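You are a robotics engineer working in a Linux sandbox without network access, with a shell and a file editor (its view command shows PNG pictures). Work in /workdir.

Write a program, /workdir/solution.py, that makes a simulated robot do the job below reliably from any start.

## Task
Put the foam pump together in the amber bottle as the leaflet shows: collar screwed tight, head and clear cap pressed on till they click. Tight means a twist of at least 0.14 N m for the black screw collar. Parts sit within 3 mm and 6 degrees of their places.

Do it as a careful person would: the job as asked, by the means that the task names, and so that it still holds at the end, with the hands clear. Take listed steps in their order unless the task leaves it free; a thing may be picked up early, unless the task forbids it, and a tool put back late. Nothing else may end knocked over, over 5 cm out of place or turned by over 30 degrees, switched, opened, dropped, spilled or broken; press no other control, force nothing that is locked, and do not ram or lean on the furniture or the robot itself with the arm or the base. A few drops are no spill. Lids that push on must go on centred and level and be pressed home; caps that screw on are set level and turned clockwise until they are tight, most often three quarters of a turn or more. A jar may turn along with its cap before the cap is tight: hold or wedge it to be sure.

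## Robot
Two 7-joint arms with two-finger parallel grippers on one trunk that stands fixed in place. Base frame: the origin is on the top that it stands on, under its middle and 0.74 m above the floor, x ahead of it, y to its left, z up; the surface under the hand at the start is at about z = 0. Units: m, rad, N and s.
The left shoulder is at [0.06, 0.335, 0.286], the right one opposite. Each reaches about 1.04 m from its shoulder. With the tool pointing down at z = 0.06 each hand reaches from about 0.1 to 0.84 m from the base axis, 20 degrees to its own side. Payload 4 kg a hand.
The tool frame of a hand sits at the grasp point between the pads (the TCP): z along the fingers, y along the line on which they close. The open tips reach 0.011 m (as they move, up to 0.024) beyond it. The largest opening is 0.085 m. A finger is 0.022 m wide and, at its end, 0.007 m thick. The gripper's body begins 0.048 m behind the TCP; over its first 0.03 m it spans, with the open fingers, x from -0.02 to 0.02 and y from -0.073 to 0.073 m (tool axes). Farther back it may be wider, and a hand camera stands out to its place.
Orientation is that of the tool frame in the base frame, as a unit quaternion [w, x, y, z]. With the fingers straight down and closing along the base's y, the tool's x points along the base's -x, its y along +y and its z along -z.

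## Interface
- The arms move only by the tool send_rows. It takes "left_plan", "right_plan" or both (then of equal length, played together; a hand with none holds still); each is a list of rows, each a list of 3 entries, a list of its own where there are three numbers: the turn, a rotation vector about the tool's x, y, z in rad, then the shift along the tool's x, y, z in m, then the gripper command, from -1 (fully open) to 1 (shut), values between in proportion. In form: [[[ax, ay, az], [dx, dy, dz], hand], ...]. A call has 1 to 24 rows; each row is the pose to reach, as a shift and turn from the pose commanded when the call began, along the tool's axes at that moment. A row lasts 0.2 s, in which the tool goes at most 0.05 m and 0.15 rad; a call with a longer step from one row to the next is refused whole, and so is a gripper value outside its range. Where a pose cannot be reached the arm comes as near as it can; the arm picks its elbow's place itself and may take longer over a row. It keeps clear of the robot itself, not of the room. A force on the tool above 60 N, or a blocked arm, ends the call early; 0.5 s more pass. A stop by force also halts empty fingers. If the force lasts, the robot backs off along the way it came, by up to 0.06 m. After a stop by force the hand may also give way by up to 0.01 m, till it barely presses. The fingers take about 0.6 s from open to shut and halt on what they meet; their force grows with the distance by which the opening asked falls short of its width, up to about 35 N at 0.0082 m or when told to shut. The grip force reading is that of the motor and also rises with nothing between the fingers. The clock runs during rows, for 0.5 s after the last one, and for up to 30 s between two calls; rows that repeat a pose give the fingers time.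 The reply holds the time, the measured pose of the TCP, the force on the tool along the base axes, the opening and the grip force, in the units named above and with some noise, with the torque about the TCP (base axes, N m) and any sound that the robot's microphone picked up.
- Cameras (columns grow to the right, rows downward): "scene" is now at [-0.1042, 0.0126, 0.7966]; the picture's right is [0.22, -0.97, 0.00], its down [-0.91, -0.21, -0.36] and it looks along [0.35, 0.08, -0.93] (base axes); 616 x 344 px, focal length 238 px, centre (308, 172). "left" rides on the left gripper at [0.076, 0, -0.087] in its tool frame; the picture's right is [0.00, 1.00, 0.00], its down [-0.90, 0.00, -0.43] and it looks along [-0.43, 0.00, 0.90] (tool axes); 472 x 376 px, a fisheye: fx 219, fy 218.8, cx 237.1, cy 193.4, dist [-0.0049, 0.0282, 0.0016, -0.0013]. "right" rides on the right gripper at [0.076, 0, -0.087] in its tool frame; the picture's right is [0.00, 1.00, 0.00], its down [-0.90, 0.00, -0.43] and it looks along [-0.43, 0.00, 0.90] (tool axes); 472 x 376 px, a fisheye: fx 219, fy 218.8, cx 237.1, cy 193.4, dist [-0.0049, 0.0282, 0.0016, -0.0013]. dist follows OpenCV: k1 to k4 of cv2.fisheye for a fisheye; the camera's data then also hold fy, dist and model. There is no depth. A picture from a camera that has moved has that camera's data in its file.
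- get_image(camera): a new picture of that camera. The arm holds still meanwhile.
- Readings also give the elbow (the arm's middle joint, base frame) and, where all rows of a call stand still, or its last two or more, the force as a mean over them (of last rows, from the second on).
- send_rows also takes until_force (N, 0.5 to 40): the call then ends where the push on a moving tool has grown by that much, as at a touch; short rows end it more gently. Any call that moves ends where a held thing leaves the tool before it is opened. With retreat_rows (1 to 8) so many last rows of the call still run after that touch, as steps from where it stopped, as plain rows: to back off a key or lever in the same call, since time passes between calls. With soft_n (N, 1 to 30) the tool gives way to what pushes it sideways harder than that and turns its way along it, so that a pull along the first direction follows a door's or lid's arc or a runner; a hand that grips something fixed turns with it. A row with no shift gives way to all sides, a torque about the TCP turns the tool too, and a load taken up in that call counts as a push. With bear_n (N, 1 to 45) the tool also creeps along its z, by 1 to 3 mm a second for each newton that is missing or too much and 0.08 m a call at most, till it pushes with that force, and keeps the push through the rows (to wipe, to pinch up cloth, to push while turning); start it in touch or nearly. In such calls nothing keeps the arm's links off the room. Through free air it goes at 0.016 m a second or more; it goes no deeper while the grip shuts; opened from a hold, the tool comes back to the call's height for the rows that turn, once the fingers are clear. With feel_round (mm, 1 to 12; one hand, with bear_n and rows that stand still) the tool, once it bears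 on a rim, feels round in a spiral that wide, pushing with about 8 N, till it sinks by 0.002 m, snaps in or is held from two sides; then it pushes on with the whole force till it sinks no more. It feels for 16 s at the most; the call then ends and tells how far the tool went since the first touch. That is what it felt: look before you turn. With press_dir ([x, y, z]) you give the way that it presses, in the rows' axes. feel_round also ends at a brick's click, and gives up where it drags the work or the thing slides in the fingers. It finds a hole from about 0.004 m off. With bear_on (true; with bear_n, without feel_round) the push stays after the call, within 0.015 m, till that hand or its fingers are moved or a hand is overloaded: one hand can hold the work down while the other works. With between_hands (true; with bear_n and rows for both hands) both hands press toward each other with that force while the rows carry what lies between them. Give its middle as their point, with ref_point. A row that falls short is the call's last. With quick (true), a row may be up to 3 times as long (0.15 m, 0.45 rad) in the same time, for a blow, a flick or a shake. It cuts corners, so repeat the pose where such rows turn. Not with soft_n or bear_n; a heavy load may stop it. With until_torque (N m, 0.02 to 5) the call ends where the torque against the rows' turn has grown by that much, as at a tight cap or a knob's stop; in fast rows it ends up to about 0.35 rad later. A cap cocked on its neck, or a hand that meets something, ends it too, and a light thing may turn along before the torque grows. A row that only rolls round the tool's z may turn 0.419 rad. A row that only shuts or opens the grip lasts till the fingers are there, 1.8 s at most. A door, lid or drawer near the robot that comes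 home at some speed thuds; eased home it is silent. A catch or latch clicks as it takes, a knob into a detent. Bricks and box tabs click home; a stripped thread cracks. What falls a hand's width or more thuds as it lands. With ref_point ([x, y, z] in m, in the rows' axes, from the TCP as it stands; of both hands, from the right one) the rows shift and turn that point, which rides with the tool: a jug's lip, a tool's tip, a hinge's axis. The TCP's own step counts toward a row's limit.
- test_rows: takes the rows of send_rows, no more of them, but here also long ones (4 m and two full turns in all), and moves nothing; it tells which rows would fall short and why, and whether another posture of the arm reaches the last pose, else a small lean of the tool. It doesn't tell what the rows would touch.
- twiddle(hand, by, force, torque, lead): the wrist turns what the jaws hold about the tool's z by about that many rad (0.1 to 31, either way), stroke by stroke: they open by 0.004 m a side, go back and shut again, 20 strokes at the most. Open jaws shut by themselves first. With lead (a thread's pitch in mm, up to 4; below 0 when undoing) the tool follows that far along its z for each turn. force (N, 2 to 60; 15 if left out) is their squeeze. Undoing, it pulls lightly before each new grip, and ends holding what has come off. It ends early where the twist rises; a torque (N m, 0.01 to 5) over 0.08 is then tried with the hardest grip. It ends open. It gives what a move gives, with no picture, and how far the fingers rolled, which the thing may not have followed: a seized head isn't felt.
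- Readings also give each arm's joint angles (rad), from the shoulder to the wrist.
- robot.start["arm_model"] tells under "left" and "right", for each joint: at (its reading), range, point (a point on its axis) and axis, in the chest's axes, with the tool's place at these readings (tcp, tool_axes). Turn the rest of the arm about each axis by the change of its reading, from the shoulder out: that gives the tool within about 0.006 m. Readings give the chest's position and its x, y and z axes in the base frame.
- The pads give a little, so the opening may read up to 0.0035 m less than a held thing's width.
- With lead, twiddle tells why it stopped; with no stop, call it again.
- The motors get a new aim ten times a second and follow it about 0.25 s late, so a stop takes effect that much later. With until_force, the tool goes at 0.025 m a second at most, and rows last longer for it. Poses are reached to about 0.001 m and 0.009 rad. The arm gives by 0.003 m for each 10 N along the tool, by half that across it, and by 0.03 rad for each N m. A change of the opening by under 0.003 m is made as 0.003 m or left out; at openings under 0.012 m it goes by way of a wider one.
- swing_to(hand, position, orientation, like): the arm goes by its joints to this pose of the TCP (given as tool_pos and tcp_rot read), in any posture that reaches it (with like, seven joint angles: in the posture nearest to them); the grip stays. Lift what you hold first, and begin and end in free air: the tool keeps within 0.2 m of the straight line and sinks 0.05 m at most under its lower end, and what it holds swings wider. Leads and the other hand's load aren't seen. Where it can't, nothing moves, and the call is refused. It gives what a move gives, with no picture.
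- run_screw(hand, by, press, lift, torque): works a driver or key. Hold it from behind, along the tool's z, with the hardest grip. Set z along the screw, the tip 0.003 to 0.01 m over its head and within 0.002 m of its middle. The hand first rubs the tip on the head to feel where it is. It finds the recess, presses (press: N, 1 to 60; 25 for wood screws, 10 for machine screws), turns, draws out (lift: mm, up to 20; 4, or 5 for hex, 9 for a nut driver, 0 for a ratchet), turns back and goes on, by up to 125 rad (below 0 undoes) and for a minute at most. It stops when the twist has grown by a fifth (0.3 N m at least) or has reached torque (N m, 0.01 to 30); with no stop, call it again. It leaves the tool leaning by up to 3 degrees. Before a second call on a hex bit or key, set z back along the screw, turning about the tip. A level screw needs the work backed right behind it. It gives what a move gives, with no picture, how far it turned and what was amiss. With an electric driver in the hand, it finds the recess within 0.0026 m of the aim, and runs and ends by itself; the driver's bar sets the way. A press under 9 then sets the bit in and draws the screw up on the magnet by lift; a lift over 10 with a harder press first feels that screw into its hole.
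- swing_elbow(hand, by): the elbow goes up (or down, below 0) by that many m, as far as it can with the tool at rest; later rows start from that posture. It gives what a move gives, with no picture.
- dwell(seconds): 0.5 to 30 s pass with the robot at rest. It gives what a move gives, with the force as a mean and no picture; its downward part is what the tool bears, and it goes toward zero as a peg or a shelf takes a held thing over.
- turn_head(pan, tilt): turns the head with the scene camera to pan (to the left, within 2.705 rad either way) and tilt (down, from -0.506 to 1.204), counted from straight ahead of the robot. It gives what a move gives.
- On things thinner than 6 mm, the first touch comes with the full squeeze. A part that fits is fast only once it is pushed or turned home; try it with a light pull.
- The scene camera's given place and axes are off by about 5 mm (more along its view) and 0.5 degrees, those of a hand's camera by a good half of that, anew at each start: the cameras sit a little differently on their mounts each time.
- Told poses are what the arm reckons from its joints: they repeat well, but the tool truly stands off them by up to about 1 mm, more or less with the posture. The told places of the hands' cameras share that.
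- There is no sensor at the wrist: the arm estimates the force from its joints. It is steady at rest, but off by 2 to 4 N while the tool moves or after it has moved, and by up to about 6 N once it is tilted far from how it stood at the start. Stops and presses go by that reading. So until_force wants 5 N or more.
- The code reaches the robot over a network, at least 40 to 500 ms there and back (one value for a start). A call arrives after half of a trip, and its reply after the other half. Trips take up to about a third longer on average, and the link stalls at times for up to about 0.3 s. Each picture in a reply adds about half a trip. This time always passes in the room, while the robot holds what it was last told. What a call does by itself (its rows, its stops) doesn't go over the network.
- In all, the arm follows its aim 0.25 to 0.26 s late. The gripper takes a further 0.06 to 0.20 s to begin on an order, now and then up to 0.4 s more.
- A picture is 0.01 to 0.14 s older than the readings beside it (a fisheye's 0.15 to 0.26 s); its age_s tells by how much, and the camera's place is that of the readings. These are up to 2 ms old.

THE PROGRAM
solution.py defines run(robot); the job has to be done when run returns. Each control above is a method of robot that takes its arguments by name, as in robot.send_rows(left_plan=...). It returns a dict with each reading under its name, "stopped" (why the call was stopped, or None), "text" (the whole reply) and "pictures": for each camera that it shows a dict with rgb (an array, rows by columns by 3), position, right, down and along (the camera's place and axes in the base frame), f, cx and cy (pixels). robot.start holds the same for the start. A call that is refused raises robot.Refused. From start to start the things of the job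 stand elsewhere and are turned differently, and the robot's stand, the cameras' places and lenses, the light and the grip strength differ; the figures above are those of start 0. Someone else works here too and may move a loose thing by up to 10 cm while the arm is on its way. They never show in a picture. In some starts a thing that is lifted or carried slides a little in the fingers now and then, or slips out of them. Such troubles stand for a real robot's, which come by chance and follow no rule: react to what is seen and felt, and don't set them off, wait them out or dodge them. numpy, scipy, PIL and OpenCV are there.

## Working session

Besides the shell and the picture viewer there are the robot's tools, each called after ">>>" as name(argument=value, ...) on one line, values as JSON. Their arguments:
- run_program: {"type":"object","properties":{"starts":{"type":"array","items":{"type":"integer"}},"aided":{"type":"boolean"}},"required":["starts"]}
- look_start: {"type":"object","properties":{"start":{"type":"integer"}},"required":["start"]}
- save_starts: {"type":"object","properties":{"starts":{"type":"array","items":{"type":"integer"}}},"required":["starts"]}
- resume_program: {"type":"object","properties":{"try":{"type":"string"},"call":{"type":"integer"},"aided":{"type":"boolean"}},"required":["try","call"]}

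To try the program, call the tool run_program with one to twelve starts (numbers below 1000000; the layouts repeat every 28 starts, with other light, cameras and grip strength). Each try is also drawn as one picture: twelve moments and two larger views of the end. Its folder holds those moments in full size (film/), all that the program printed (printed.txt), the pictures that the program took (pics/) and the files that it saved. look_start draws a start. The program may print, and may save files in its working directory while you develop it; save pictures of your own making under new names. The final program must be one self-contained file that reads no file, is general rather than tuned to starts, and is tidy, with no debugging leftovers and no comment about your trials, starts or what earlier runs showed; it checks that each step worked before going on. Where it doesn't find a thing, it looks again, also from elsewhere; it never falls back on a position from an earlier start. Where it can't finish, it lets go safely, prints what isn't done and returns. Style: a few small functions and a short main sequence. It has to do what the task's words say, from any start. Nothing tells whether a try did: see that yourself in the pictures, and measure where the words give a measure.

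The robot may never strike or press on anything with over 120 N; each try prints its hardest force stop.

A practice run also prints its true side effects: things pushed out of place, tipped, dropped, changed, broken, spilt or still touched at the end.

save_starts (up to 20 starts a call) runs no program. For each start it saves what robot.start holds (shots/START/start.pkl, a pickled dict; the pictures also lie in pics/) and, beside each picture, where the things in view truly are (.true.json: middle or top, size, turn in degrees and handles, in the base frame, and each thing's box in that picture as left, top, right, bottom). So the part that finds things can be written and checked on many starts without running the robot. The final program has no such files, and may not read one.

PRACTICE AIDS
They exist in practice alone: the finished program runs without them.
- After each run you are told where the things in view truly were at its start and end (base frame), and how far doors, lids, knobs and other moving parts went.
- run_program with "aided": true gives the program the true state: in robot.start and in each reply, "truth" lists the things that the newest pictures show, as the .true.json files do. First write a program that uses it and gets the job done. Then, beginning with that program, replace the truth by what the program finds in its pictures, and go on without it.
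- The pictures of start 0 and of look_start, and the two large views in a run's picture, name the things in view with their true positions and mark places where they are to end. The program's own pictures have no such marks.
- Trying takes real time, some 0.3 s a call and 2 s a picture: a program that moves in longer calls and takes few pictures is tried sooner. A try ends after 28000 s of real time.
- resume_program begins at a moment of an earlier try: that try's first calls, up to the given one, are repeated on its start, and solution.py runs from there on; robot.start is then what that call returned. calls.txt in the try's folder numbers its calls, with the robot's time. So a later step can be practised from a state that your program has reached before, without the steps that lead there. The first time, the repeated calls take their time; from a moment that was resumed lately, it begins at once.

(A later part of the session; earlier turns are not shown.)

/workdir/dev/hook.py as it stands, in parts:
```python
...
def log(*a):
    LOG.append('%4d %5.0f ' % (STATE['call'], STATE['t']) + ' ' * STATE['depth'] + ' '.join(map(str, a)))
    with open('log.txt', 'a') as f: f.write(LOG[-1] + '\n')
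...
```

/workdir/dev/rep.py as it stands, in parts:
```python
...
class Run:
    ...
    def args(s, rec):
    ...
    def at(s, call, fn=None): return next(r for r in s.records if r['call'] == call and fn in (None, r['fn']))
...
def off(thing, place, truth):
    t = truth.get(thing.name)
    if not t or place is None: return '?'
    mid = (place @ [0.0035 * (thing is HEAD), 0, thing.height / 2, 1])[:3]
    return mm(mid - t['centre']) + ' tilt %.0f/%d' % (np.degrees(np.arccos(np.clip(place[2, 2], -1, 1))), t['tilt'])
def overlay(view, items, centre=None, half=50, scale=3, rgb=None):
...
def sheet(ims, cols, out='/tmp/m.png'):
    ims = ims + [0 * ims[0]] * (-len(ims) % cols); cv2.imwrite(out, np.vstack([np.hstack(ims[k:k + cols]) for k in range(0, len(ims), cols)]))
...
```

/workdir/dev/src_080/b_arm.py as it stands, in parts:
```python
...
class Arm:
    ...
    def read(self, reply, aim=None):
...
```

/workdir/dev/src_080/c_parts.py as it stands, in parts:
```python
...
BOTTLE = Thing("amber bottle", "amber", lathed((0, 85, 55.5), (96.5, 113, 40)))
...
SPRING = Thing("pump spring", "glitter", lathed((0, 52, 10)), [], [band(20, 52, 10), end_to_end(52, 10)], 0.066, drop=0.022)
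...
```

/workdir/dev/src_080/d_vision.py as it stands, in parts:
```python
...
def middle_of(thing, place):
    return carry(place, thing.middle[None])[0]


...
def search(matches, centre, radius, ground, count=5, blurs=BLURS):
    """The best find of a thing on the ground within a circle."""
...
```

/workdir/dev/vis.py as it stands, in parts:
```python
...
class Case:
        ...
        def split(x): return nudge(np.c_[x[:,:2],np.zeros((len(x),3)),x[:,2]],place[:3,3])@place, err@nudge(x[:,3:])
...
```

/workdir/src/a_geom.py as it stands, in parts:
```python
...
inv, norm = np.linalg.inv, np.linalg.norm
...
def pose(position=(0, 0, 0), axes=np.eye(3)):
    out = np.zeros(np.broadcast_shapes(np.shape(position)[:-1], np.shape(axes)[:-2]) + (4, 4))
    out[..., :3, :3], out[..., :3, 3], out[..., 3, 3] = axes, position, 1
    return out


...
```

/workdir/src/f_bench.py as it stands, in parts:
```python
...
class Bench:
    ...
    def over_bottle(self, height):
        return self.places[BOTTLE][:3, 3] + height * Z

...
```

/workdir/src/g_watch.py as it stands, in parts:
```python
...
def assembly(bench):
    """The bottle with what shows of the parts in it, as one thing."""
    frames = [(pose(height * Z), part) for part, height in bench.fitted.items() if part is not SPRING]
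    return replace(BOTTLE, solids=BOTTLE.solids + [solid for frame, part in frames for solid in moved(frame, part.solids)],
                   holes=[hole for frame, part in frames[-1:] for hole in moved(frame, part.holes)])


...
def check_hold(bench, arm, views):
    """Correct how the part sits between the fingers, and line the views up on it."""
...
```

```bash
cd /workdir; cat dev/show.sh; dev/show.sh 081_start228 120 420 170 | grep -v 'move left touch 6.0 False' | head -120
```

```text
#!/bin/bash
# dev/show.sh run from to : compact log
awk -v a=${2:-0} -v b=${3:-9999} '$1>=a && $1<=b' /workdir/runs/$1/log.txt | grep -v "refit\| let_go\| locate \| inspect " | sed -E 's/ cpu [0-9.]+//; s/-> None//; s/^ *([0-9]+) +[0-9]+ /\1/; s/ +/ /g; s/F \[[^]]* ([-0-9.]+) ?\]/Fz \1/' | cut -c1-${4:-150}
121 move right touch 6.0 True at [250.2 -402.8 77.7] short [-0.5 -0.2 0.1] Fz 1.7 w [27.5]
122 grip right [7.0] -> [9.2] gf 23.2 Fz 1.6
123 put right 
125 watchers right -> parked
126 check_hold right -> q0.35/96 [-6.8 -1.6 31.0] tilt 7/0
126 confirm bottle -> q0.56/122 [-0.0 -0.2 -0.5] tilt 0/0
128 move right touch 6.0 False at [187.9 -233.6 197.3] short [-0.2 -0.1 71.9] Fz 2.1 w [9.2]
130 check_hold right -> q0.34/97 [-10.6 -2.3 29.9] tilt 0/7
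130 confirm bottle -> q0.45/467 [0.2 -0.2 -0.5] tilt 0/0
132 move right touch 6.0 False at [188.8 -233.3 197.4] short [-0.0 0.4 71.9] Fz 1.6 w [9.2]
135 move right touch 6.0 False at [189.9 -233.4 197.3] short [-0.2 0.3 71.8] Fz 1.3 w [9.2]
138 move right touch 6.0 False at [189.3 -232.8 197.4] short [-0.2 -0.2 71.9] Fz 1.4 w [9.2]
141 move right touch 6.0 False at [188.1 -232.5 197.2] short [-0.1 0.1 71.7] Fz 0.8 w [9.2]
144 move right touch 6.0 False at [186.8 -233.8 196.8] short [-0.7 -0.1 71.3] Fz 1.7 w [9.2]
147 move right touch 6.0 False at [187.7 -234.7 197.0] short [-0.5 0.1 71.5] Fz 1.2 w [9.2]
150 move right touch 6.0 False at [188.6 -234.8 197.0] short [-0.9 0.0 71.5] Fz 0.3 w [9.2]
152 check_hold right -> q0.34/92 [-11.7 -2.0 29.5] tilt 0/10
152 confirm bottle -> q0.45/475 [0.1 0.4 -0.5] tilt 0/0
154 move right touch 6.0 False at [188.6 -233.2 196.8] short [0.0 -0.0 71.3] Fz 0.8 w [9.2]
157 SLID spring [-1.4 -1.4 -1.1] up in tool [ 0.389 0. -0.921] tilt 12 w 0.0092 in send_rows
157 move right touch 6.0 False at [189.1 -233.1 187.7] short [-0.8 0.1 62.2] Fz 1.8 w [9.2]
160 move right touch 6.0 False at [190.6 -233.3 187.1] short [-0.6 -0.1 61.6] Fz -0.5 w [9.2]
163 SLID spring [-1.3 0.7 -2.3] up in tool [ 0.389 0. -0.921] tilt 19 w 0.0092 in send_rows
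163 move right touch 6.0 False at [190.2 -232.1 187.1] short [-0.3 -0.0 61.6] Fz 0.7 w [9.2]
166 TRUTH moved bottle [0.176, -0.236, 0.057] -> [0.171, -0.237, 0.059] tilt 5
166 TRUTH moved barrel [0.174, -0.235, 0.069] -> [0.168, -0.238, 0.071] tilt 5
166 move right touch 6.0 False at [188.7 -232.0 151.0] short [-0.5 0.1 25.5] Fz 2.2 w [9.2]
169 move right touch 6.0 False at [190.8 -231.6 151.0] short [0.3 0.5 25.5] Fz 0.8 w [9.2]
172 move right touch 6.0 False at [190.5 -230.9 150.9] short [0.6 0.0 25.4] Fz 3.9 w [9.2]
175 move right touch 6.0 False at [188.4 -231.0 151.2] short [-0.2 -0.1 25.7] Fz 1.3 w [9.2]
178 move right touch 6.0 False at [187.4 -232.2 151.4] short [-0.5 -0.1 25.9] Fz 2.1 w [9.2]
181 move right touch 6.0 False at [188.1 -232.9 151.4] short [-0.5 0.3 25.9] Fz 1.3 w [9.2]
182 SLID spring [-2.1 0.3 -0.6] up in tool [ 0.389 0. -0.921] tilt 22 w 0.0092 in send_rows
184 move right touch 6.0 False at [189.7 -233.7 150.7] short [-0.2 -0.5 25.2] Fz 3.2 w [9.2]
187 move right touch 6.0 False at [192.0 -231.6 150.3] short [0.2 0.5 24.8] Fz 3.8 w [9.2]
190 move right touch 6.0 False at [191.2 -230.2 150.8] short [-0.3 0.6 25.3] Fz 2.7 w [9.2]
193 move right touch 6.0 False at [190.6 -229.6 150.7] short [0.1 0.2 25.2] Fz 0.8 w [9.2]
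196 move right touch 6.0 False at [189.4 -229.6 150.9] short [0.2 -0.1 25.4] Fz 1.6 w [9.2]
199 move right touch 6.0 False at [188.2 -229.7 151.1] short [0.3 0.1 25.6] Fz 1.9 w [9.2]
202 move right touch 6.0 False at [186.6 -230.1 151.6] short [-0.4 0.7 26.1] Fz 1.5 w [9.2]
205 move right touch 6.0 False at [186.4 -231.6 151.5] short [-0.2 0.5 26.0] Fz 3.3 w [9.2]
208 move right touch 6.0 False at [186.1 -233.1 151.3] short [-0.9 0.3 25.8] Fz 2.7 w [9.2]
211 move right touch 6.0 False at [187.3 -234.4 150.6] short [-0.6 -0.1 25.1] Fz 3. w [9.2]
214 move right touch 6.0 False at [188.5 -234.1 150.5] short [-0.7 0.6 25.0] Fz 4. w [9.2]
217 move right touch 6.0 False at [190.0 -234.0 150.3] short [-0.5 0.3 24.8] Fz 2.8 w [9.2]
220 move right touch 6.0 False at [190.7 -233.1 150.1] short [-0.8 0.3 24.6] Fz 2.2 w [9.2]
222 TRUTH moved bottle [0.17, -0.236, 0.058] -> [0.173, -0.235, 0.057] tilt 0
222 TRUTH moved barrel [0.168, -0.236, 0.07] -> [0.172, -0.236, 0.069] tilt 0
222 TROUBLE it does not go in
222recover 
225 refused swing_to it found no way there; nothing moved
229 spot bottle -> True q0.19/1823 [-0.2 -1.2 -0.5] tilt 0/0
233 confirm bottle -> q0.20/1810 [-0.9 -0.9 -0.5] tilt 0/0
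233 spot_fitted barrel -> q0.27/700 [0.5 0.1 0.4] tilt 1/0 true [0.172, -0.236, 0.069]
233add spring 
233 put right 
234 refused swing_to it found no way there; nothing moved
237 watchers right -> parked
238 check_hold right -> q0.32/105 [-16.3 4.4 27.1] tilt 0/22
238 confirm bottle -> q0.44/477 [-0.8 -1.2 -0.5] tilt 0/0
240 TRUTH moved bottle [0.173, -0.235, 0.057] -> [0.167, -0.235, 0.059] tilt 6
240 TRUTH moved seal [0.172, -0.236, 0.112] -> [0.161, -0.235, 0.113] tilt 6
240 TRUTH moved barrel [0.172, -0.236, 0.069] -> [0.165, -0.235, 0.071] tilt 6
240 move right touch 6.0 False at [184.5 -239.5 151.7] short [-0.1 -0.3 26.2] Fz 1.3 w [9.2]
242 check_hold right -> q0.33/76 [-15.2 4.1 27.4] tilt 0/24
242 confirm bottle -> q0.16/511 [-2.4 0.7 -2.5] tilt 0/5
243 TRUTH moved bottle [0.168, -0.235, 0.059] -> [0.164, -0.233, 0.06] tilt 10
243 TRUTH moved barrel [0.165, -0.235, 0.071] -> [0.16, -0.233, 0.072] tilt 10
244 move right touch 6.0 False at [177.3 -237.2 152.4] short [0.6 -0.3 27.2] Fz 0.1 w [9.2]
247 move right touch 6.0 False at [178.7 -237.1 151.9] short [0.7 -0.2 26.7] Fz 2.1 w [9.2]
250 move right touch 6.0 False at [177.7 -235.9 152.0] short [0.4 -0.1 26.8] Fz 1.6 w [9.2]
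253 move right touch 6.0 False at [176.1 -235.7 152.3] short [0.1 0.1 27.1] Fz 1.7 w [9.2]
256 move right touch 6.0 False at [175.6 -236.7 152.3] short [0.2 0.2 27.1] Fz 1.7 w [9.2]
259 move right touch 6.0 False at [176.2 -237.7 152.1] short [0.2 0.3 26.9] Fz 2.3 w [9.2]
262 move right touch 6.0 False at [177.3 -237.7 152.0] short [-0.0 0.3 26.8] Fz 3.5 w [9.2]
264 check_hold right -> q0.30/62 [-14.0 3.6 27.2] tilt 0/25
264 confirm bottle -> q0.10/534 [1.6 -1.3 -3.5] tilt 0/9
266 move right touch 6.0 False at [175.6 -236.6 152.1] short [-0.3 0.2 27.0] Fz 2.8 w [9.2]
269 move right touch 6.0 False at [176.6 -236.4 152.0] short [-0.6 0.4 26.9] Fz 1.2 w [9.2]
272 move right touch 6.0 False at [176.2 -235.5 152.1] short [-0.3 0.2 27.0] Fz 2.5 w [9.2]
275 move right touch 6.0 False at [174.5 -235.2 152.3] short [-0.7 0.5 27.2] Fz 2.6 w [9.2]
278 move right touch 6.0 False at [173.6 -236.8 152.2] short [-1.0 0.0 27.1] Fz 2.6 w [9.2]
281 move right touch 6.0 False at [173.8 -237.7 152.1] short [-1.4 0.3 27.0] Fz 2.7 w [9.2]
284 move right touch 6.0 False at [175.5 -237.7 152.0] short [-1.0 0.3 26.9] Fz 2.4 w [9.2]
287 move right touch 6.0 False at [177.3 -236.2 152.1] short [-1.2 0.6 27.0] Fz 1.8 w [9.2]
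290 move right touch 6.0 False at [176.7 -235.4 152.3] short [-1.4 0.1 27.2] Fz 2.3 w [9.2]
293 move right touch 6.0 False at [176.3 -234.5 152.0] short [-0.9 0.1 26.9] Fz 2.7 w [9.2]
296 move right touch 6.0 False at [174.4 -233.2 152.3] short [-1.5 1.0 27.2] Fz 2.1 w [9.2]
299 move right touch 6.0 False at [173.3 -233.8 152.4] short [-1.3 0.8 27.3] Fz 2.6 w [9.2]
302 move right touch 6.0 False at [172.3 -234.6 152.8] short [-1.3 0.9 27.7] Fz 1.8 w [9.2]
305 move right touch 6.0 False at [172.0 -236.6 153.1] short [-1.3 0.2 28.0] Fz 2.2 w [9.2]
308 move right touch 6.0 False at [172.2 -237.4 153.3] short [-1.4 0.7 28.2] Fz 1.9 w [9.2]
311 move right touch 6.0 False at [173.0 -238.6 153.3] short [-1.6 0.5 28.2] Fz 1.6 w [9.2]
314 move right touch 6.0 False at [174.5 -239.4 153.0] short [-1.4 0.0 27.9] Fz 0.5 w [9.2]
317 move right touch 6.0 False at [174.7 -238.5 153.4] short [-2.5 0.6 28.3] Fz 0.6 w [9.2]
320 move right touch 6.0 False at [176.1 -237.4 153.4] short [-2.0 0.7 28.3] Fz 1.7 w [9.2]
322 TRUTH moved bottle [0.164, -0.231, 0.06] -> [0.171, -0.235, 0.057] tilt 0
322 TRUTH moved barrel [0.161, -0.23, 0.072] -> [0.17, -0.234, 0.069] tilt 0
322 TROUBLE it does not go in
322recover 
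322 set_down right 
325 move right touch 6.0 False at [410.4 -227.6 64.6] short [0.1 -0.1 26.5] Fz 0.8 w [9.2]
327 TRUTH moved spring [0.415, -0.229, 0.025] -> [0.404, -0.227, 0.005] tilt 90
327 grip right [28.0] -> [28.4] gf 0.0 Fz 0.8
334 spot bottle -> True q0.34/1614 [-1.1 0.8 -0.5] tilt 0/0
338 confirm bottle -> q0.22/1837 [-0.5 0.1 -0.5] tilt 0/0
338 spot_fitted barrel -> q0.36/770 [-0.9 0.1 0.3] tilt 1/0 true [0.17, -0.234, 0.069]
338add spring 
343 spot spring -> True q0.47/256 [-1.6 -1.1 0.5] tilt 89/90
343 pick spring right w10.0 g2.9 tilt -90 vert 1 h 56 op 9
344 grip right [28.0] -> [28.4] gf 0.0 Fz 1.7
346 confirm spring -> q0.47/141 [-1.8 -1.1 0.5] tilt 89/90
348 move right touch 6.0 True at [430.9 -235.0 26.7] short [-0.1 -0.2 0.0] Fz 0.9 w [28.4]
349 grip right [7.0] -> [9.2] gf 23.1 Fz 1.3
350 put right 
355 watchers right -> 
357 check_hold right -> q0.32/183 [-2.1 -0.3 -2.0] tilt 0/178
357 confirm bottle -> q0.17/798 [-0.4 -0.8 -0.5] tilt 0/0
359 move right touch 6.0 True at [193.2 -240.6 138.9] short [0.3 0.0 0.2] Fz 2.2 w [9.2]
361 TRUTH moved spring [0.172, -0.235, 0.111] -> [0.171, -0.234, 0.092] tilt 179
```

```bash
cd /workdir; dev/show.sh 081_start230 0 50 200; echo; dev/show.sh 081_start235 60 130 200
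```

```text
6scan_room -> q0.80/2120 q0.85/2602 q0.35/1498 q0.29/401 [-0.2 -2.2 -0.5] tilt 0/0 [0.1 -4.6]
6survey 
25 straighten -> [0.3 0.7] left 4 [ 0.27 -0.06 0.12] right 4 [-0.06 -0.03 -0.15]
25 spot bottle -> True q0.24/1634 [-0.0 0.6 -0.5] tilt 0/0
25 spot seal -> True q0.34/1299 [0.7 0.3 -0.5] tilt 0/0
25 spot gauze -> True q0.32/350 [0.8 -0.0 0.0] tilt 0/0
25 spot collar -> True q0.25/3287 [-0.0 0.4 -0.5] tilt 0/0
25 spot piston -> True q0.28/1170 [-0.3 0.1 0.0] tilt 0/0
25 spot barrel -> True q0.24/2099 [0.5 0.6 1.6] tilt 84/83
25 spot head -> True q0.12/1032 [0.4 -0.1 -0.4] tilt 90/90
25 spot cap -> True q0.23/1445 [0.1 0.6 -0.5] tilt 0/0
25 spot spring -> True q0.35/354 [0.5 1.0 -0.0] tilt 0/0
25add seal 
30 spot seal -> True q0.35/501 [-1.3 -1.2 -0.5] tilt 0/0
30 TROUBLE neither hand can get at it
30recover 
35 spot bottle -> True q0.45/858 [0.4 -1.3 -0.5] tilt 0/0
35add seal 
40 spot seal -> True q0.36/572 [-0.1 -1.3 -0.5] tilt 0/0
40 pick seal right w10.0 g4.5 tilt -0 vert 0 h 17 op 5
41 grip right [20.0] -> [20.4] gf 0.0 Fz 1.6
45 confirm seal -> q0.49/302 [-0.7 -1.5 -0.5] tilt 0/0
47 move right touch 6.0 True at [96.7 -10.0 54.8] short [0.0 0.1 0.1] Fz 0. w [20.4]
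48 move right touch 6.0 False at [96.7 -9.4 49.8] short [0.0 0.7 7.1] Fz -0.3 w [20.4]
50 grip right [8.3] -> [9.5] gf 24.4 Fz -0.2

60 grip left [20.0] -> [19.9] gf 0.0 Fz -1.4
69 confirm bottle -> q0.38/1523 [1.2 -0.2 -0.5] tilt 0/0
69 spot_fitted seal -> q0.57/659 [1.1 -0.2 -0.4] tilt 1/0 true [0.162, -0.202, 0.112]
69add barrel 
78 spot barrel -> True q0.45/871 [-1.6 0.2 1.5] tilt 89/87
78 pick barrel right w28.5 g2.3 tilt -90 vert 1 h124 op 9
79 grip right [46.5] -> [46.4] gf 0.1 Fz 1.3
81 confirm barrel -> q0.23/483 [-1.4 0.4 1.5] tilt 89/87
83 move right touch 6.0 True at [333.4 -597.1 35.0] short [0.1 0.3 -0.5] Fz -0.3 w [46.4]
84 grip right [25.5] -> [28.1] gf 16.5 Fz -0.1
85 put right 
88 watchers right -> parked
89 check_hold right -> q0.11/483 [0.9 0.6 -1.1] tilt 0/2
89 TROUBLE the amber bottle is no longer where it was
89 confirm bottle -> q-0.14/74 [1.2 -0.2 -0.5] tilt 0/0
90recover 
94 refused swing_to it found no way there; nothing moved
98 spot bottle -> True q0.43/1315 [0.3 -1.0 -0.5] tilt 0/0
102 confirm bottle -> q0.41/1451 [-0.1 -1.2 -0.5] tilt 0/0
102 spot_fitted seal -> q0.59/673 [-0.1 -1.3 -1.2] tilt 1/0 true [0.162, -0.202, 0.112]
102add barrel 
102 put right 
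104 watchers right -> parked
105 check_hold right -> q0.15/480 [0.6 0.5 -0.6] tilt 0/2
105 TROUBLE the amber bottle is no longer where it was
105 confirm bottle -> q-0.10/61 [-0.1 -1.2 -0.5] tilt 0/0
106recover 
106 set_down right 
110 move right touch 6.0 True at [347.2 -219.3 37.3] short [0.0 -0.0 0.6] Fz 1.9 w [28.1]
112 TRUTH moved barrel [0.4, -0.25, 0.012] -> [0.397, -0.255, 0.012] tilt 81
112 grip right [46.5] -> [46.8] gf 0.1 Fz 0.6
118 spot bottle -> True q0.40/1309 [-0.1 -1.0 -0.5] tilt 0/0
122 confirm bottle -> q0.35/1475 [0.2 -1.1 -0.5] tilt 0/0
122 spot_fitted seal -> q0.54/631 [0.1 -1.1 -1.4] tilt 1/0 true [0.162, -0.202, 0.112]
122add barrel 
127 spot barrel -> True q0.43/926 [0.3 -0.9 0.0] tilt 81/81
127 pick barrel right w28.5 g2.3 tilt -90 vert 9 h124 op 9
128 grip right [46.5] -> [46.8] gf 0.0 Fz 2.2
130 confirm barrel -> q0.35/482 [-0.2 -1.1 0.0] tilt 81/81
```

```bash
cd /workdir; cat > /tmp/h1.py <<'E'
import re,glob,numpy as np
rows={}
for f in sorted(glob.glob('/workdir/runs/0[6-8]*_start*/log.txt')):
    name=f.split('/')[-2]
    if int(name[:3])<67: continue
    part=None
    for l in open(f):
        m=re.search(r' pick (\w+) ',l)
        if m: part=m[1]; first=True
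        m=re.search(r'^ *(\d+) .*check_hold \w+ ->  q([-.\d]+)/(\d+) \[([^]]*)\] tilt (\d+)/(\d+)',l)
        if m:
            e=np.array(m[4].split(),float); rows.setdefault(part,[]).append((name,int(m[1]),float(m[2]),int(m[3]),e,m[5],m[6],first)); first=False
for p,r in rows.items():
    e=np.array([x[4] for x in r]); print(p,len(r),'median xy %.1f z %.1f'%(np.median(np.linalg.norm(e[:,:2],axis=1)),np.median(abs(e[:,2]))))
    for x in r:
        if np.linalg.norm(x[4][:2])>3.5 or abs(x[4][2])>6: print('    ',*x)
E
python3 /tmp/h1.py; sed -n 150,216p src/g_watch.py
```

```text
seal 89 median xy 0.7 z 0.4
barrel 93 median xy 0.9 z 0.5
     067_start47 79 0.28 441 [ 1.8 -5.9  1.2] 0 6 False
     067_start47 102 0.26 463 [ 2.4 -5.9  0.8] 0 6 False
     067_start53 96 0.29 651 [-3.9  2.2 -1.6] 0 3 False
     067_start53 119 0.3 597 [-4.2  2.2 -0.9] 0 4 False
     067_start61 99 0.16 427 [ 2.5 -3.1 -1. ] 0 5 False
     067_start61 122 0.18 429 [ 4.  -4.  -0.9] 0 6 False
     067_start61 248 0.16 347 [ 8.7 -0.1 -1.9] 0 10 False
     067_start61 252 0.1 339 [ 47.1  -0.8 -25.1] 0 57 False
     067_start61 274 0.09 354 [ 46.3  -0.6 -25.3] 0 58 False
spring 85 median xy 1.0 z 0.9
     081_start228 126 0.35 96 [-6.8 -1.6 31. ] 7 0 True
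     081_start228 130 0.34 97 [-10.6  -2.3  29.9] 0 7 False
     081_start228 152 0.34 92 [-11.7  -2.   29.5] 0 10 False
     081_start228 238 0.32 105 [-16.3   4.4  27.1] 0 22 False
     081_start228 242 0.33 76 [-15.2   4.1  27.4] 0 24 False
     081_start228 264 0.3 62 [-14.    3.6  27.2] 0 25 False
piston 81 median xy 0.7 z 0.5
collar 109 median xy 0.9 z 0.6
gauze 70 median xy 0.8 z 0.4
head 83 median xy 0.9 z 0.6
     072_start58 399 0.04 411 [ 7.3 -5.6  2.7] 0 34 True
     075_start94 390 0.19 330 [ 7.2 -0.1  0.1] 0 1 True
     077_start81 333 0.28 350 [-1.1  4.4 -1.2] 5 2 True
     077_start81 337 0.18 309 [-1.1  3.5 -0.8] 0 6 False
cap 102 median xy 1.0 z 0.7
     072_start66 609 0.24 343 [-11.8   2.8  12.2] 14 179 False
    refit(bench, BOARD, views, 0.008)
    straighten(bench, views)
    refit(bench, LEAFLET, views, 0.008)
    for thing in (BOTTLE, SEAL, GAUZE, COLLAR, PISTON, BARREL, HEAD, CAP, SPRING):
        find = spot(bench, thing, views, board[:3, 3], 0.35)
        if find:
            bench.places[thing] = find.place


def hints(bench, thing):
    """Circles in which to seek a thing: where it was last seen, then wherever on the table it seems to show from farther off."""
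    centre = bench.whereabouts(thing)
    yield centre, 0.13
    grid = carry(bench.table[0], np.array(list(itertools.product((-0.27, 0, 0.27), np.linspace(-0.48, 0.48, 5), [0]))))
    for point in grid[np.argsort(norm(grid - centre, axis=1))]:
        with suppress(Trouble):
            find = spot(bench, thing, look(bench, point, 0.3, 2), point, 0.21)
            if find:
                yield middle_of(thing, find.place) * [1, 1, 0], 0.04


def locate(bench, thing):
    """Find the bottle or a part from close by; from straight above, the spring can't be told from its socket."""
    height, leans = (0.09 if thing is BOTTLE else 0.03) * Z, (0.45, 0.75) if thing is SPRING else (0, 0.6)
    for centre, radius in hints(bench, thing):
        views = []
        with suppress(Trouble):
            for _ in range(2):
                views = look(bench, centre + height, 0.2, 2, views, leans)
                refit(bench, BOARD, views)
                refit(bench, LEAFLET, views + [view_of(bench, picture_of(bench, "scene"))])
                find = spot(bench, thing, views, centre, radius)
                require(find, "it is not there")
                centre = middle_of(thing, find.place) * [1, 1, 0]
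                half_hidden = thing is SPRING and norm((centre - bench.station(SPRING)[:3, 3])[:2]) < 0.004
                if find.score > SURE[thing] / (1 + half_hidden):
                    reversed_cap = thing is CAP and find.place[:3, 2] @ bench.places.get(CAP, find.place)[:3, 2] < -0.5      # its ends look alike
                    bench.places[thing] = find.place @ upended(CAP) if reversed_cap else find.place
                    return
    raise Lost(f"the {thing.name} is nowhere to be seen")


def confirm(bench, thing, views, screens=[]):
    """Correct the place of a thing along the ground from fresh views, as far as they show it; it must not have gone."""
    place, doubt = bench.places[thing], 0.0004 if thing is SPRING else 0.002      # the spring's outline is too vague to go by
    find = triangulate(matches_of(bench, thing, views, place, screens), place, [doubt, doubt, 0.001 if views[1:] else 0.0004])
    if find.length > 60:
        require(convincing(thing, find), f"the {thing.name} is no longer where it was")
        line_up(views, find)
        level = (place - find.place)[2, 3]
        line_up(views, replace(find, misses=[-level * Z] * len(views)))
        bench.places[thing] = lifted(find.place, level)


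def watchers(bench, arm):
    """The arms that see a part held over the bottle: the one that holds it, and the other if it can easily get to look from the side."""
    helper, point = bench.other(arm), bench.over_bottle(top_of(bench.stack()) + 0.02)
    swept = np.vstack(carry(pose(np.outer([0, 0.5, 1], -bench.hover_height(arm.part) * Z)), arm.balls())) * [1, 1, 1, 1.4]
    for _ in range(3):
        plan = bench.plan_look(point, 0.24, (0.9, 1.4), [helper], lambda way: 2 - 2 * abs(way @ arm.tool[:3, 1]), swept)
        way = plan and bench.way(helper, plan[2], [0.025], 15)
        with suppress(Trouble):
            if way and all(map(helper.swing, way)):
                return [helper, arm]
    return [arm]
```

```bash
cd /workdir; cat src/d_vision.py; sed -n 1,150p src/g_watch.py
```

```text
# ---------------------------------------------------------------- seeing

BLURS = (3.0, 1.2, 0.0)


def blurred(image, sigma):
    return cv2.GaussianBlur(np.float32(image), (0, 0), sigma) if sigma else np.float32(image)


def sample(image, pixels):
    return cv2.remap(image, pixels, None, cv2.INTER_LINEAR)


def edge_maps(rgb):
    """Edges as (cos, sin) of twice their direction, strong and faint ones alike, at each of the blurs."""
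    smooth = blurred(rgb, 0.7)
    dx, dy = cv2.Scharr(smooth, -1, 1, 0), cv2.Scharr(smooth, -1, 0, 1)
    power = (dx * dx + dy * dy).sum(2)
    scale = cv2.dilate(power, np.ones((5, 5))) + 5 * np.median(power[power > 0])
    edges = np.dstack([(dx * dx - dy * dy).sum(2), 2 * (dx * dy).sum(2)]) / scale[..., None]
    return {blur: blurred(edges, blur) * np.float32(np.hypot(1, blur)) for blur in BLURS}


class View:
    """One picture with its camera, its colours as against the table's, its edges and how far the robot lets it see."""

    def __init__(self, picture, balls, arm=None):
        axes = Rotation.from_matrix(np.column_stack([picture[key] for key in ("right", "down", "along")])).as_matrix()
        self.arm, self.lens = arm, picture.get("dist")
        self.frame = pose(picture["position"], axes) @ (arm.camera_error if arm else np.eye(4))
        self.focal, self.centre = np.array([picture["f"], picture.get("fy", picture["f"])]), np.array([picture["cx"], picture["cy"]]) - 0.5
        tone = np.log(np.float32(picture["rgb"]) + 12)
        self.edges, self.glitter = edge_maps(picture["rgb"]), np.clip(cv2.cornerMinEigenVal(tone.mean(2), 5) / 0.015, 0, 1)
        flat = (np.dstack(np.meshgrid(np.arange(0, tone.shape[1], 2), np.arange(0, tone.shape[0], 2))) + 0.01 - self.centre) / self.focal
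        angles = np.linspace(0, 1.5, 300)
        angle = np.interp(norm(flat, axis=-1, keepdims=True), self.bent(angles), angles)
        self.rays = np.dstack([unit(flat) * np.sin(angle), np.cos(angle)])
        self.free = np.where(angle[..., 0] < 1.02, np.float32(9), 0)
        for ball in carry(inv(self.frame), balls):
            along, square = self.rays @ ball[:3], ball[:3] @ ball[:3] - ball[3] ** 2
            hit = along > np.sqrt(square) if square > 0 else along > 9
            self.free[hit] = np.minimum(self.free[hit], along[hit] - ball[3] / 2)
        red, green, blue = cv2.split(blurred(tone, 0.7))
        hues = np.dstack([red - green, blue - green, (red + green + blue) / 3])
        ground = np.stack(np.meshgrid(np.arange(0, 0.5, 0.01), np.arange(-0.5, 0.5, 0.01), [0]), -1).reshape(-1, 3)
        ground = ground[self.sees(ground, self.free)]
        tints = sample(blurred(hues, 2), self.pixels(ground)[None])[0] if len(ground) else hues[0]
        self.hues = hues - np.median(tints[np.argsort(tints[:, 0] - tints[:, 1] - 0.05 * tints[:, 2])[:1 + len(tints) // 3]], 0)

    @property
    def eye(self):
        return self.frame[:3, 3]

    def within(self, frame):
        """This view with its camera counted from another frame."""
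        self.frame = inv(frame) @ self.frame
        return self

    def bent(self, angle):
        return np.tan(np.minimum(angle, 1.5)) if self.lens is None else angle * np.polyval([*self.lens[::-1], 1], angle * angle)

    def pixels(self, points, frame=np.eye(4)):
        """Where the points of a frame, or of a stack of frames, fall in the picture."""
        local = carry(inv(self.frame) @ frame, points)
        across = np.hypot(local[..., 0], local[..., 1]) + 1e-9
        return np.float32(local[..., :2] * (self.bent(np.arctan2(across, local[..., 2])) / across)[..., None] * self.focal + self.centre)

    def depth(self, solids):
        """How far each ray runs free, at half the picture's size."""
        depth = self.free.copy()
        for frame, half in moved(inv(self.frame), solids):
            middle, size = frame[:3, 3], norm(np.where(np.isinf(half), 0, half))
            near = self.rays @ middle > np.sqrt(middle @ middle - size ** 2) if norm(middle) > size else depth > 0
            depth[near] = np.minimum(depth[near], first_hit(np.zeros(3), self.rays[near], [(frame, half)]))
        return depth

    def sees(self, points, depth):
        column, row = np.int32(np.clip(self.pixels(points) / 2 + 1.5, 0, np.add(depth.shape[::-1], 1))).T
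        return np.pad(depth, 1)[row, column] > norm(points - self.eye, axis=1) - 0.008

    def share(self, colour):
        """How much each pixel looks like a colour, from 0 to 1."""
        if colour not in COLOURS:
            return self.glitter if colour == "glitter" else np.full_like(self.glitter, 0.4)
        low, high = np.float32(COLOURS[colour]).T
        return np.exp(-np.square((self.hues - np.clip(self.hues, low, high)) / np.float32([0.02, 0.04, 0.15])).sum(2))


def edges_of(frame, half, eye, step):
    """Points along the rims and flanks of a rod or the edges of a block: place, tangent times length, inward direction."""
    spaced = [np.linspace(-1, 1, 2 * int(min(size, 1) / step) + 5)[1::2, None] for size in 2 * half]
    if np.isinf(half[1]):
        radial, local = heading(around(int(6.3 * half[0] / step) + 8)), (eye - frame[:3, 3]) @ frame[:3, :3]
        lines = [(half[0] * radial + end * half[2] * Z, 2 * np.pi * half[0] * np.cross(Z, radial)) for end in (-1, 1)]
        swing = np.arccos(min(1, half[0] / norm(local[:2])))
        lines += [(half[0] * heading(np.arctan2(local[1], local[0]) + side * swing) + spaced[2] * half[2] * Z, 2 * half[2] * Z) for side in (-1, 1)]
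    else:
        lines = [(np.roll([0, *corner], k) * half + spaced[k] * np.roll(X, k) * half, 2 * np.roll(X, k) * half)
                 for k in range(3) for corner in itertools.product((-1, 1), repeat=2)]
    points, tangents = np.vstack([line for line, _ in lines]), np.vstack([0 * line + way / len(line) for line, way in lines])
    return carry(frame, points), tangents @ frame[:3, :3].T, -points @ frame[:3, :3].T


class Match:
    """Rates poses of one thing by how well its outline meets the edges and colours of one view."""

    def __init__(self, thing, view, others, close=[]):
        """The other solids hide it roughly; close ones, which it may stand in, hide it exactly."""
        self.thing, self.view, self.others, self.close = thing, view, others, close
        self.depth = cv2.erode(view.depth(others), np.ones((3, 3)))
        share = view.share(thing.colour)
        if thing is CAP:      # it tints the table blue and makes wood look like the table
            covered = cv2.resize(np.float32(view.depth(others) < view.depth(TABLE)), share.shape[::-1])
            share = np.maximum(share, covered * view.share("table"))
        self.shares = {blur: blurred(share, blur) for blur in BLURS}

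    def against(self, ground):
        """The depths of only those rays that end on the ground."""
        bare = cv2.erode(np.uint8(self.view.depth(ground) < np.minimum(self.view.depth(self.others) + 0.001, 1.5)), np.ones((5, 5)))
        return self.depth * bare

    def outline(self, place, blur):
        """What is seen of the outline: points just inside and outside it, lengths in pixels, and where the thing's colour ends."""
        thing, eye = self.thing, carry(inv(place), self.view.eye[None])[0]
        pixel = norm(eye) / self.view.focal[0]
        step = max((2 + 1.5 * blur) * pixel, max(half[np.isfinite(half)].max() for _, half in thing.solids) / 25)
        pieces = [edges_of(frame, half, eye, step) for frame, half in [*thing.solids, *thing.holes]]
        points, tangents, inward = map(np.vstack, zip(*pieces))
        solid = np.arange(len(points)) < sum(len(piece[0]) for piece in pieces[:len(thing.solids)])
        span = norm(points - eye, axis=1)
        rays = (points - eye) / span[:, None]
        seen = first_hit(eye, rays, thing.solids + moved(inv(place), self.close)) > span - 0.0015
        seen &= self.view.sees(carry(place, points), self.depth)
        normals = np.cross(tangents, rays) + 1e-12
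        lengths = norm(normals, axis=1) / span * self.view.focal[0] * np.where(solid, 1, 0.5)
        normals = unit(normals) * (np.sign((normals * inward).sum(1)) * span * (1.5 + blur / 2) / self.view.focal[0])[:, None]
        sides = np.array([points + normals, points - normals])[:, seen]
        inner, outer = (self.coloured(eye, unit(side - eye)) for side in sides)
        return np.vstack(np.where((outer > inner)[:, None], sides[::-1], sides)), lengths[seen], inner != outer

    def coloured(self, eye, rays):
        """Which rays meet the thing where it has its colour: the gauze has pale ends."""
        span = first_hit(eye, rays, self.thing.solids)
        return (span < 8) & (norm((eye + span[:, None] * rays)[:, :2], axis=1) >= 0.98 * GAUZE.solids[0][1][0] * (self.thing is GAUZE))

    def rate(self, outline, places, blur):
        points, lengths, border = outline
        if not len(points):
            return np.zeros(len(places))
        inner, outer = np.split(self.view.pixels(points, places), 2, 1)
        dx, dy = np.moveaxis(inner - outer, -1, 0)
        cos, sin = np.moveaxis(sample(self.view.edges[blur], (inner + outer) / 2), -1, 0)
        edge = np.clip((cos * (dx * dx - dy * dy) + 2 * sin * dx * dy) / (dx * dx + dy * dy + 1e-9), -0.3, 1)
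        colour = sample(self.shares[blur], inner) - 0.5 * sample(self.shares[blur], outer) - 0.25
        edgy, tinted = {SPRING: (0, 1), GAUZE: (0.5, 1)}.get(self.thing, (1, 1 if blur else 0.2))
        return (edgy * (edge - 0.15) + tinted * colour * border) @ lengths


def climb(rate, spread, rounds=6, count=90):
    """The best-rated vector near zero, by drawing tries and narrowing in on the better ones; also what spread is left."""
    mean, shape = 0 * spread, np.diag(spread)
    for _ in range(rounds):
        draws = random.standard_normal((count // 2, len(shape))) @ shape
        draws = np.vstack([draws, -draws])
        best = draws[np.argsort(-rate(mean + draws))[:count // 9]]
        mean, shape = mean + best.mean(0), np.linalg.qr(np.vstack([0.45 * shape, 0.85 * best / np.sqrt(len(best))]), "r")
    return mean


@dataclass
class Find:
    place: np.ndarray
    score: float              # grows with the length of outline that the pictures bear out
    length: float             # of the outline that should be seen, in pixels
    misses: list = ()         # how far beside this place each view shows it

    @property
    def quality(self):
        return self.score / (self.length + 20)


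def fit(matches, place, spread, ground=[], blurs=BLURS, rounds=6):
    """Refine a pose that may be off by the given shifts and turns; with ground, the thing tends to come to rest on it."""
    thing = matches[0].thing
    for stage, blur in enumerate(blurs):
        outlines, middle = [match.outline(place, blur) for match in matches], carry(place, thing.middle[None])[0]
        length, support = sum(outline[1].sum() for outline in outlines), nearby(ground, middle, 2 * thing.size + 0.04) * (thing in PARTS)

        def likeness(places):
            return sum(match.rate(outline, places, blur) for match, outline in zip(matches, outlines))

        def sunk(places):
            return np.maximum(0, -distance(carry(places, thing.skin), support).min(1)) if support else np.zeros(1)

        def rate(changes):
            places = nudge(changes, middle) @ place
            return likeness(places) - bool(support) * length * 30 / (1 + blur) * (changes[:, 2] + 3 * sunk(places))
        place = nudge(climb(rate, np.multiply(spread, 0.4 ** stage), rounds), middle) @ place
    return Find(place, (likeness(place[None]) - 100 * length * np.maximum(0, sunk(place[None]) - 0.004))[0], length)


def triangulate(matches, place, doubt):
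    """Shift a pose toward the lines of sight on which the views show the thing, as far as the doubt along each axis allows."""
    weight, pull, sights = np.diag(1 / np.square(doubt)), np.zeros(3), []
    for match in matches:
        find, ray = fit([match], place, [0.0015] * 3 + [0] * 3, blurs=BLURS[1:]), unit(middle_of(match.thing, place) - match.view.eye)
        across, shift = (np.eye(3) - np.outer(ray, ray)) * (find.quality > 0.1), (find.place - place)[:3, 3]
        trust = across * min(1, find.score / 40) / 0.0007 ** 2
        weight, pull, sights = weight + trust, pull + trust @ shift, sights + [(find.score, find.length, across, shift)]
    move, (scores, lengths, _, _) = np.linalg.solve(weight, pull), zip(*sights)
    return Find(pose(move) @ place, sum(scores), sum(lengths), [across @ (shift - move) for *_, across, shift in sights])


def line_up(views, find):
    """Take out each camera's own small error, so that all views show a find just where it is."""
    for view, miss in zip(views, find.misses):
        view.within(pose(miss))


def seeds(matches, centre, radius, ground):
    """Spots over which the views agree on the thing's colour against the bare ground."""
    thing = matches[0].thing
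    steps = np.arange(-radius, radius, max(thing.size / 15, 0.003))
    spots = np.stack(np.meshgrid(centre[0] + steps, centre[1] + steps, [0]), -1).reshape(-1, 3)
    votes, depths = np.zeros(len(spots)), [match.against(ground) if thing in PARTS else match.depth for match in matches]
    for height in (0.05, 0.06) if thing is CAP else (0.01, 0.02, 0.03) if thing in PARTS else [np.clip(thing.middle[2], 0, 0.05)]:
        points = spots + height * Z
        seen = [match.view.sees(points, depth) for match, depth in zip(matches, depths)]
        shares = [sample(match.shares[BLURS[1]], match.view.pixels(points).reshape(len(steps), -1, 2)).ravel() for match in matches]
        votes = np.maximum(votes, np.multiply(seen, shares).sum(0) / (np.sum(seen, 0) + 1))
    allowed = (distance(spots, ground) < 0.002) & (norm((spots - centre)[:, :2], axis=1) < radius)
    votes = allowed * blurred((votes * allowed).reshape(len(steps), -1), 0.5 * thing.size / (steps[1] - steps[0])).ravel()
    least = 0.25 * votes.max()
    while votes.max() > least:
        spot = spots[votes.argmax()]
        votes[norm(spots - spot, axis=1) < (max(1.7 * thing.size, 0.02) if thing in PARTS else thing.size)] = 0
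        yield spot


def stances(thing):
    """The ways a thing may stand or lie with its middle over the origin."""
    if thing not in PARTS:
        ways = turn(Z, around(1 if thing.name == BOTTLE.name else 24))
    else:
        rolls = [turn(Z, roll) for roll in ((-1.2, 1.2) if thing is HEAD else (0,))]
        ways = [flip @ turn(Z, yaw) for flip in (np.eye(4), turn(X, np.pi))[:1 + (thing is not CAP)] for yaw in around(8 if thing is HEAD else 1)]
        ways += [turn(Z, yaw) @ turn(Y, 0.28) for yaw in around(8) if thing in (SEAL, COLLAR, CAP)]
        ways += [turn(Z, yaw) @ lying(thing) @ roll for yaw in around(16) for roll in rolls]
        ways += [turn(Z, yaw) @ turn(Y, 1.17) for yaw in around(16) if thing is HEAD]      # propped on its spout
    return [pose(-carry(way, thing.middle[None])[0] * [1, 1, 0]) @ way for way in ways]


def settled(thing, place, ground):
    """The pose raised or lowered till the thing touches the table or the board."""
    skin = carry(place, thing.skin)
    floor = np.where(distance(skin * [1, 1, 0] + 0.005 * Z, ground) < 0, 0.009, 0)
    return lifted(place, np.max(floor - skin[:, 2])) if thing in PARTS else place


def rested(thing, place, ground):
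    """A found pose put right: standing or lying flat where it nearly does, and on the ground where it nearly touches it."""
    for up, least in [(Z, 0.99), (-Z, 0.99)] + [([-0.4, side, 0], 0.93) for side in (-0.917, 0.917) if thing is HEAD]:
        if place[2, :3] @ up > least:
            place = nudge(np.r_[0, 0, 0, np.cross(place[:3, :3] @ up, Z)], middle_of(thing, place)) @ place
    return settled(thing, place, ground) if abs(settled(thing, place, ground) - place).max() < 0.004 else place


def middle_of(thing, place):
    return carry(place, thing.middle[None])[0]


def freedom(thing, shift, angle):
    """How a thing at rest may be off: parts in any way, the others only along the table."""
    return [shift, shift, 0.4 * shift, angle, angle, angle] if thing in PARTS else [shift, shift, 0, 0, 0, angle * (thing.name != BOTTLE.name)]


def best_finds(finds, count):
    return sorted(finds, key=lambda find: -find.score)[:count]


def search(matches, centre, radius, ground, count=5, blurs=BLURS):
    """The best find of a thing on the ground within a circle."""
    thing, rough = matches[0].thing, []
    reach, coarse = max(0.3 * thing.size, 0.005), BLURS[thing in PARTS]
    for spot in itertools.islice(seeds(matches, centre, radius, ground), count):
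        near = sorted(matches, key=lambda match: norm(match.view.eye - spot) - match.view.sees(spot[None] + 0.02 * Z, match.depth)[0])[:3]
        rough += [fit(near, settled(thing, pose(spot) @ stance, ground), [reach, reach, 0, 0, 0, 0.12], blurs=(coarse, blurs[-1]), rounds=3)
                  for stance in stances(thing)]
    finds = best_finds([fit(matches, settled(thing, find.place, ground), freedom(thing, 0.6 * reach, 0.1), ground, (coarse, *blurs[1:]))
                        for find in best_finds(rough, 8)], 2) or [Find(np.eye(4), 0, 0)]
    if thing is HEAD:
        finds = best_finds([fit(matches, finds[0].place @ turn(Z, roll), freedom(thing, MM, 0.05), ground, BLURS[1:], 2) for roll in around(24)], 2)
    return best_finds([fit(matches, find.place, freedom(thing, 0.3 * reach, 0.05), ground, blurs[1:]) for find in finds], 1)[0]


# ---------------------------------------------------------------- keeping track of the things

CONVINCING = {TOP: 0.3, LEAFLET: 0.3, BOARD: 0.08, BOTTLE: 0.07, HEAD: 0.06}
SURE = {BOTTLE: 60, SEAL: 100, BARREL: 80, SPRING: 44, PISTON: 60, COLLAR: 120, GAUZE: 14, HEAD: 60, CAP: 50}      # scores from close by
HOME = 0.003          # a part that shows no higher over its seat is home
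PADS_IN_CAMERA = np.array([0, 0.034, 0.104])
SEATED = {SEAL: 0.28, BARREL: 0.21, SPRING: 0.25, PISTON: 0.23, COLLAR: 0.13, GAUZE: 0.15, HEAD: 0.15, CAP: 0.12}


def convincing(thing, find):
    return find.quality > CONVINCING.get(thing, 0.1)


def calibrate(arm, picture):
    """Find how the hand's camera sits on its mount from where it sees the open fingers."""
    view = View(picture, np.zeros((0, 4))).within(arm.tool)
    pads = fit([Match(PADS, view, [])], np.eye(4), [0.003, 0.003, 0.003, 0, 0, 0.004], blurs=(BLURS[0], *BLURS))
    arm.camera_error = inv(view.frame) @ inv(pads.place) @ view.frame


def picture_of(bench, camera):
    return bench.robot.get_image(camera=camera)["pictures"][camera]


def view_of(bench, picture, arm=None, loaded=True):
    return View(picture, np.vstack([own.balls(loaded) for own in bench.arms]), arm)


def glance(bench, arm):
    return view_of(bench, picture_of(bench, arm.side), arm)


def look(bench, point, span, count, views=(), leans=(0, 0.6), arms=()):
    """Views of a point from several sides, added to those at hand; an arm that holds something does the looking itself."""
    views = list(views)

    def alike(way):
        return 5 * sum(max(0, 0.55 - norm(unit(view.eye - point) - way)) for view in views)
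    arms = arms or [arm for arm in bench.arms if arm.part] or bench.arms
    for _ in range(count):
        plan = bench.plan_look(point, span, leans, arms, alike) or not views and bench.plan_look(point, span + 0.08, leans, arms, alike)
        if plan:
            with suppress(Trouble):
                bench.send(*plan[1:])
                views.append(glance(bench, plan[1]))
    require(views, "no hand can get a sight of the place")
    return views


def matches_of(bench, thing, views, place, screens=[]):
    """The thing as it would show among the others, at about this place or in the open."""
    others, shape = MAST[:3] + ARM_BASES + bench.things(thing) + screens, assembly(bench) if thing is BOTTLE else thing
    return [Match(shape, view, others, nearby(others, middle_of(thing, place), 0.04 * (thing is not BOARD))) for view in views]


def assembly(bench):
    """The bottle with what shows of the parts in it, as one thing."""
    frames = [(pose(height * Z), part) for part, height in bench.fitted.items() if part is not SPRING]
    return replace(BOTTLE, solids=BOTTLE.solids + [solid for frame, part in frames for solid in moved(frame, part.solids)],
                   holes=[hole for frame, part in frames[-1:] for hole in moved(frame, part.holes)])


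def ground_of(bench):
    return moved(bench.table[0], TOP.solids) + (moved(bench.places[BOARD], BOARD.solids) if BOARD in bench.places else [])


def scan_room(bench):
    """Find the table, the leaflet, the board and roughly the bottle with the head's camera, and with more views where it takes them."""
    views = [view_of(bench, bench.robot.start["pictures"][arm.side], arm) for arm in bench.arms]
    places, others = {}, MAST[:3] + ARM_BASES
    for pans, tilt in (((-0.9, 0.9, 0), 1.2), ((-1.6, -0.45, 0.45), 1.0), ((-1.2, 1.3, 0), 0.8)):
        for pan in pans:
            bench.robot.turn_head(pan=pan, tilt=tilt)
            views.insert(0, view_of(bench, picture_of(bench, "scene")))
        for thing in (thing for thing in (TOP, LEAFLET, BOARD, BOTTLE) if thing not in places):
            matches = [Match(thing, view, others) for view in (views if thing is LEAFLET else views[:-2])]
            ground = moved(places[TOP], TOP.solids) if TOP in places else TABLE
            find = search(matches, 0.2 * X, 0.8, ground, count=2 if thing is TOP else 5, blurs=BLURS[:2])
            if convincing(thing, find):
                places[thing] = find.place
                others = others + moved(find.place, {TOP: [], LEAFLET: EASEL}.get(thing, thing.solids))
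        if len(places) == 4:
            bench.furnish(places.pop(TOP))
            bench.places = places
            return
    raise Trouble("the table, the leaflet, the board and the bottle are not all in sight")


def refit(bench, thing, views, shift=0.003):
    """Refit the board or the leaflet, either way round, and seek it anew if it is not where it was; what stands on it goes with it."""
    last = bench.places[thing]
    matches = matches_of(bench, thing, views, last)
    find = fit(matches, last, freedom(thing, shift, 3 * shift), blurs=(BLURS[0], *BLURS))
    if shift > 0.005 or not convincing(thing, find) and find.length > 300:
        start = find if convincing(thing, find) else search(matches, last[:3, 3], 0.15, TABLE)
        find = best_finds([fit(matches, start.place @ turn(Z, yaw), freedom(thing, 0.004, 0.01)) for yaw in (0, np.pi)], 1)[0]
    if convincing(thing, find) and find.length > 300:
        for other, place in bench.places.items():
            if other is thing or distance(bench.whereabouts(other), moved(last, thing.solids)) < MM:
                bench.places[other] = find.place @ inv(last) @ place


def spot(bench, thing, views, centre, radius):
    """Seek the bottle or a part in these views, on its station and on the ground within a circle; give the find if it convinces."""
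    ground, station = ground_of(bench), bench.station(thing) if thing in PARTS else pose(Z)
    matches = matches_of(bench, thing, views, station)
    find = search(matches, centre, radius, ground, count=3)
    find.place = rested(thing, find.place, ground)
    whole = sum(Match(match.thing, match.view, []).outline(find.place, 0)[1].sum() for match in matches)
    find.length = max(find.length, 0.6 * whole)      # a find that is mostly hidden proves little
    home = fit(matches, station, freedom(BOARD, 0.7 * MM, 0), blurs=BLURS[1:], rounds=3)
    find = home if home.score > 0.85 * find.score else find
    return find if convincing(thing, find) else None


def straighten(bench, views):
    """Turn each hand's camera about the pads, which leave that open, till all views agree on the board."""
    matches, used = matches_of(bench, BOARD, views, bench.places[BOARD]), [view.arm for view in views]
    spread = np.hstack([freedom(BOARD, 0.002, 0.01)] + [np.array([0, 0, 0, 0.01, 0.01, 0.004]) * (arm in used) for arm in bench.arms])
    for blur, share in zip((*BLURS, 0.0), (1, 0.5, 0.2, 0.1)):
        board = bench.places[BOARD]
        outlines = [match.outline(board, blur) for match in matches]

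        def unpack(changes):
            turns = {arm: nudge(changes[..., k:k + 6], PADS_IN_CAMERA) for arm, k in zip(bench.arms, (6, 12))}
            return nudge(changes[..., :6], board[:3, 3]) @ board, turns

        def rate(changes):
            places, turns = unpack(changes)
            return sum(match.rate(outline, view.frame @ inv(view.frame @ turns[view.arm]) @ places, blur)
                       for view, match, outline in zip(views, matches, outlines))
        bench.places[BOARD], turns = unpack(climb(rate, share * spread, rounds=10))
        for arm in bench.arms:
            arm.camera_error = arm.camera_error @ turns[arm]
        for view in views:
            view.frame = view.frame @ turns[view.arm]


def survey(bench):
    """Find the board, the bottle and the parts from above, keeping clear of where they may stand."""
    board, known, tube, views = bench.places[BOARD], bench.room, MM * np.r_[STATIONS[BARREL][:2], 0], []
    bench.room = known + [block(board, [0.6, 0.4, 0.14])] + moved(board, [rod(side * tube, side * tube + 0.135 * Z, 0.022) for side in (1, -1)])
    for arm, x in itertools.product(bench.arms, (0.15, 0.05, -0.05, -0.15)):
        with suppress(Trouble):
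            views = look(bench, (board @ [x, 0, 0.03, 1])[:3], 0.27, 1, views, arms=[arm])
    bench.room = known
    require(views, "neither hand can get a sight of the board")
    refit(bench, BOARD, views, 0.008)
```

```bash
cd /workdir; cat > /tmp/h2.py <<'E'
exec(open('/workdir/dev/rep.py').read())
r=Run('081_start228'); rec=r.at(126,'check_hold'); b,arm,views=r.args(rec)
before=arm.tool@inv(arm.grasp.tool); print('before',off(SPRING,before,rec['truth']))
ims=[]
for k in range(6):
    b,arm,views=r.args(rec); check_hold(b,arm,views); after=arm.tool@inv(arm.grasp.tool); print(off(SPRING,after,rec['truth']))
b,arm,views=r.args(rec)
for v in views: ims.append(overlay(v,[(SPRING,before),(SPRING,pose([-.0068,-.0016,.031])@before)],middle_of(SPRING,before),70,4))
r=Run('081_start235'); rec=r.at(89,'confirm'); a=r.args(rec); b=a[0]
for v in a[2]: ims.append(overlay(v,[(assembly(b),b.places[BOTTLE])],b.over_bottle(.1),140,2))
sheet(ims,2)
E
python3 /tmp/h2.py
```

```text
before [-0.2 0.1 0.1] tilt 0/0
[0.9 -0.7 0.2] tilt 0/0
[0.9 -0.7 0.2] tilt 0/0
[0.2 0.4 0.2] tilt 0/0
[-6.8 -1.6 31.5] tilt 7/0
[0.9 -0.7 0.2] tilt 0/0
[-6.6 -1.6 28.9] tilt 8/0
```

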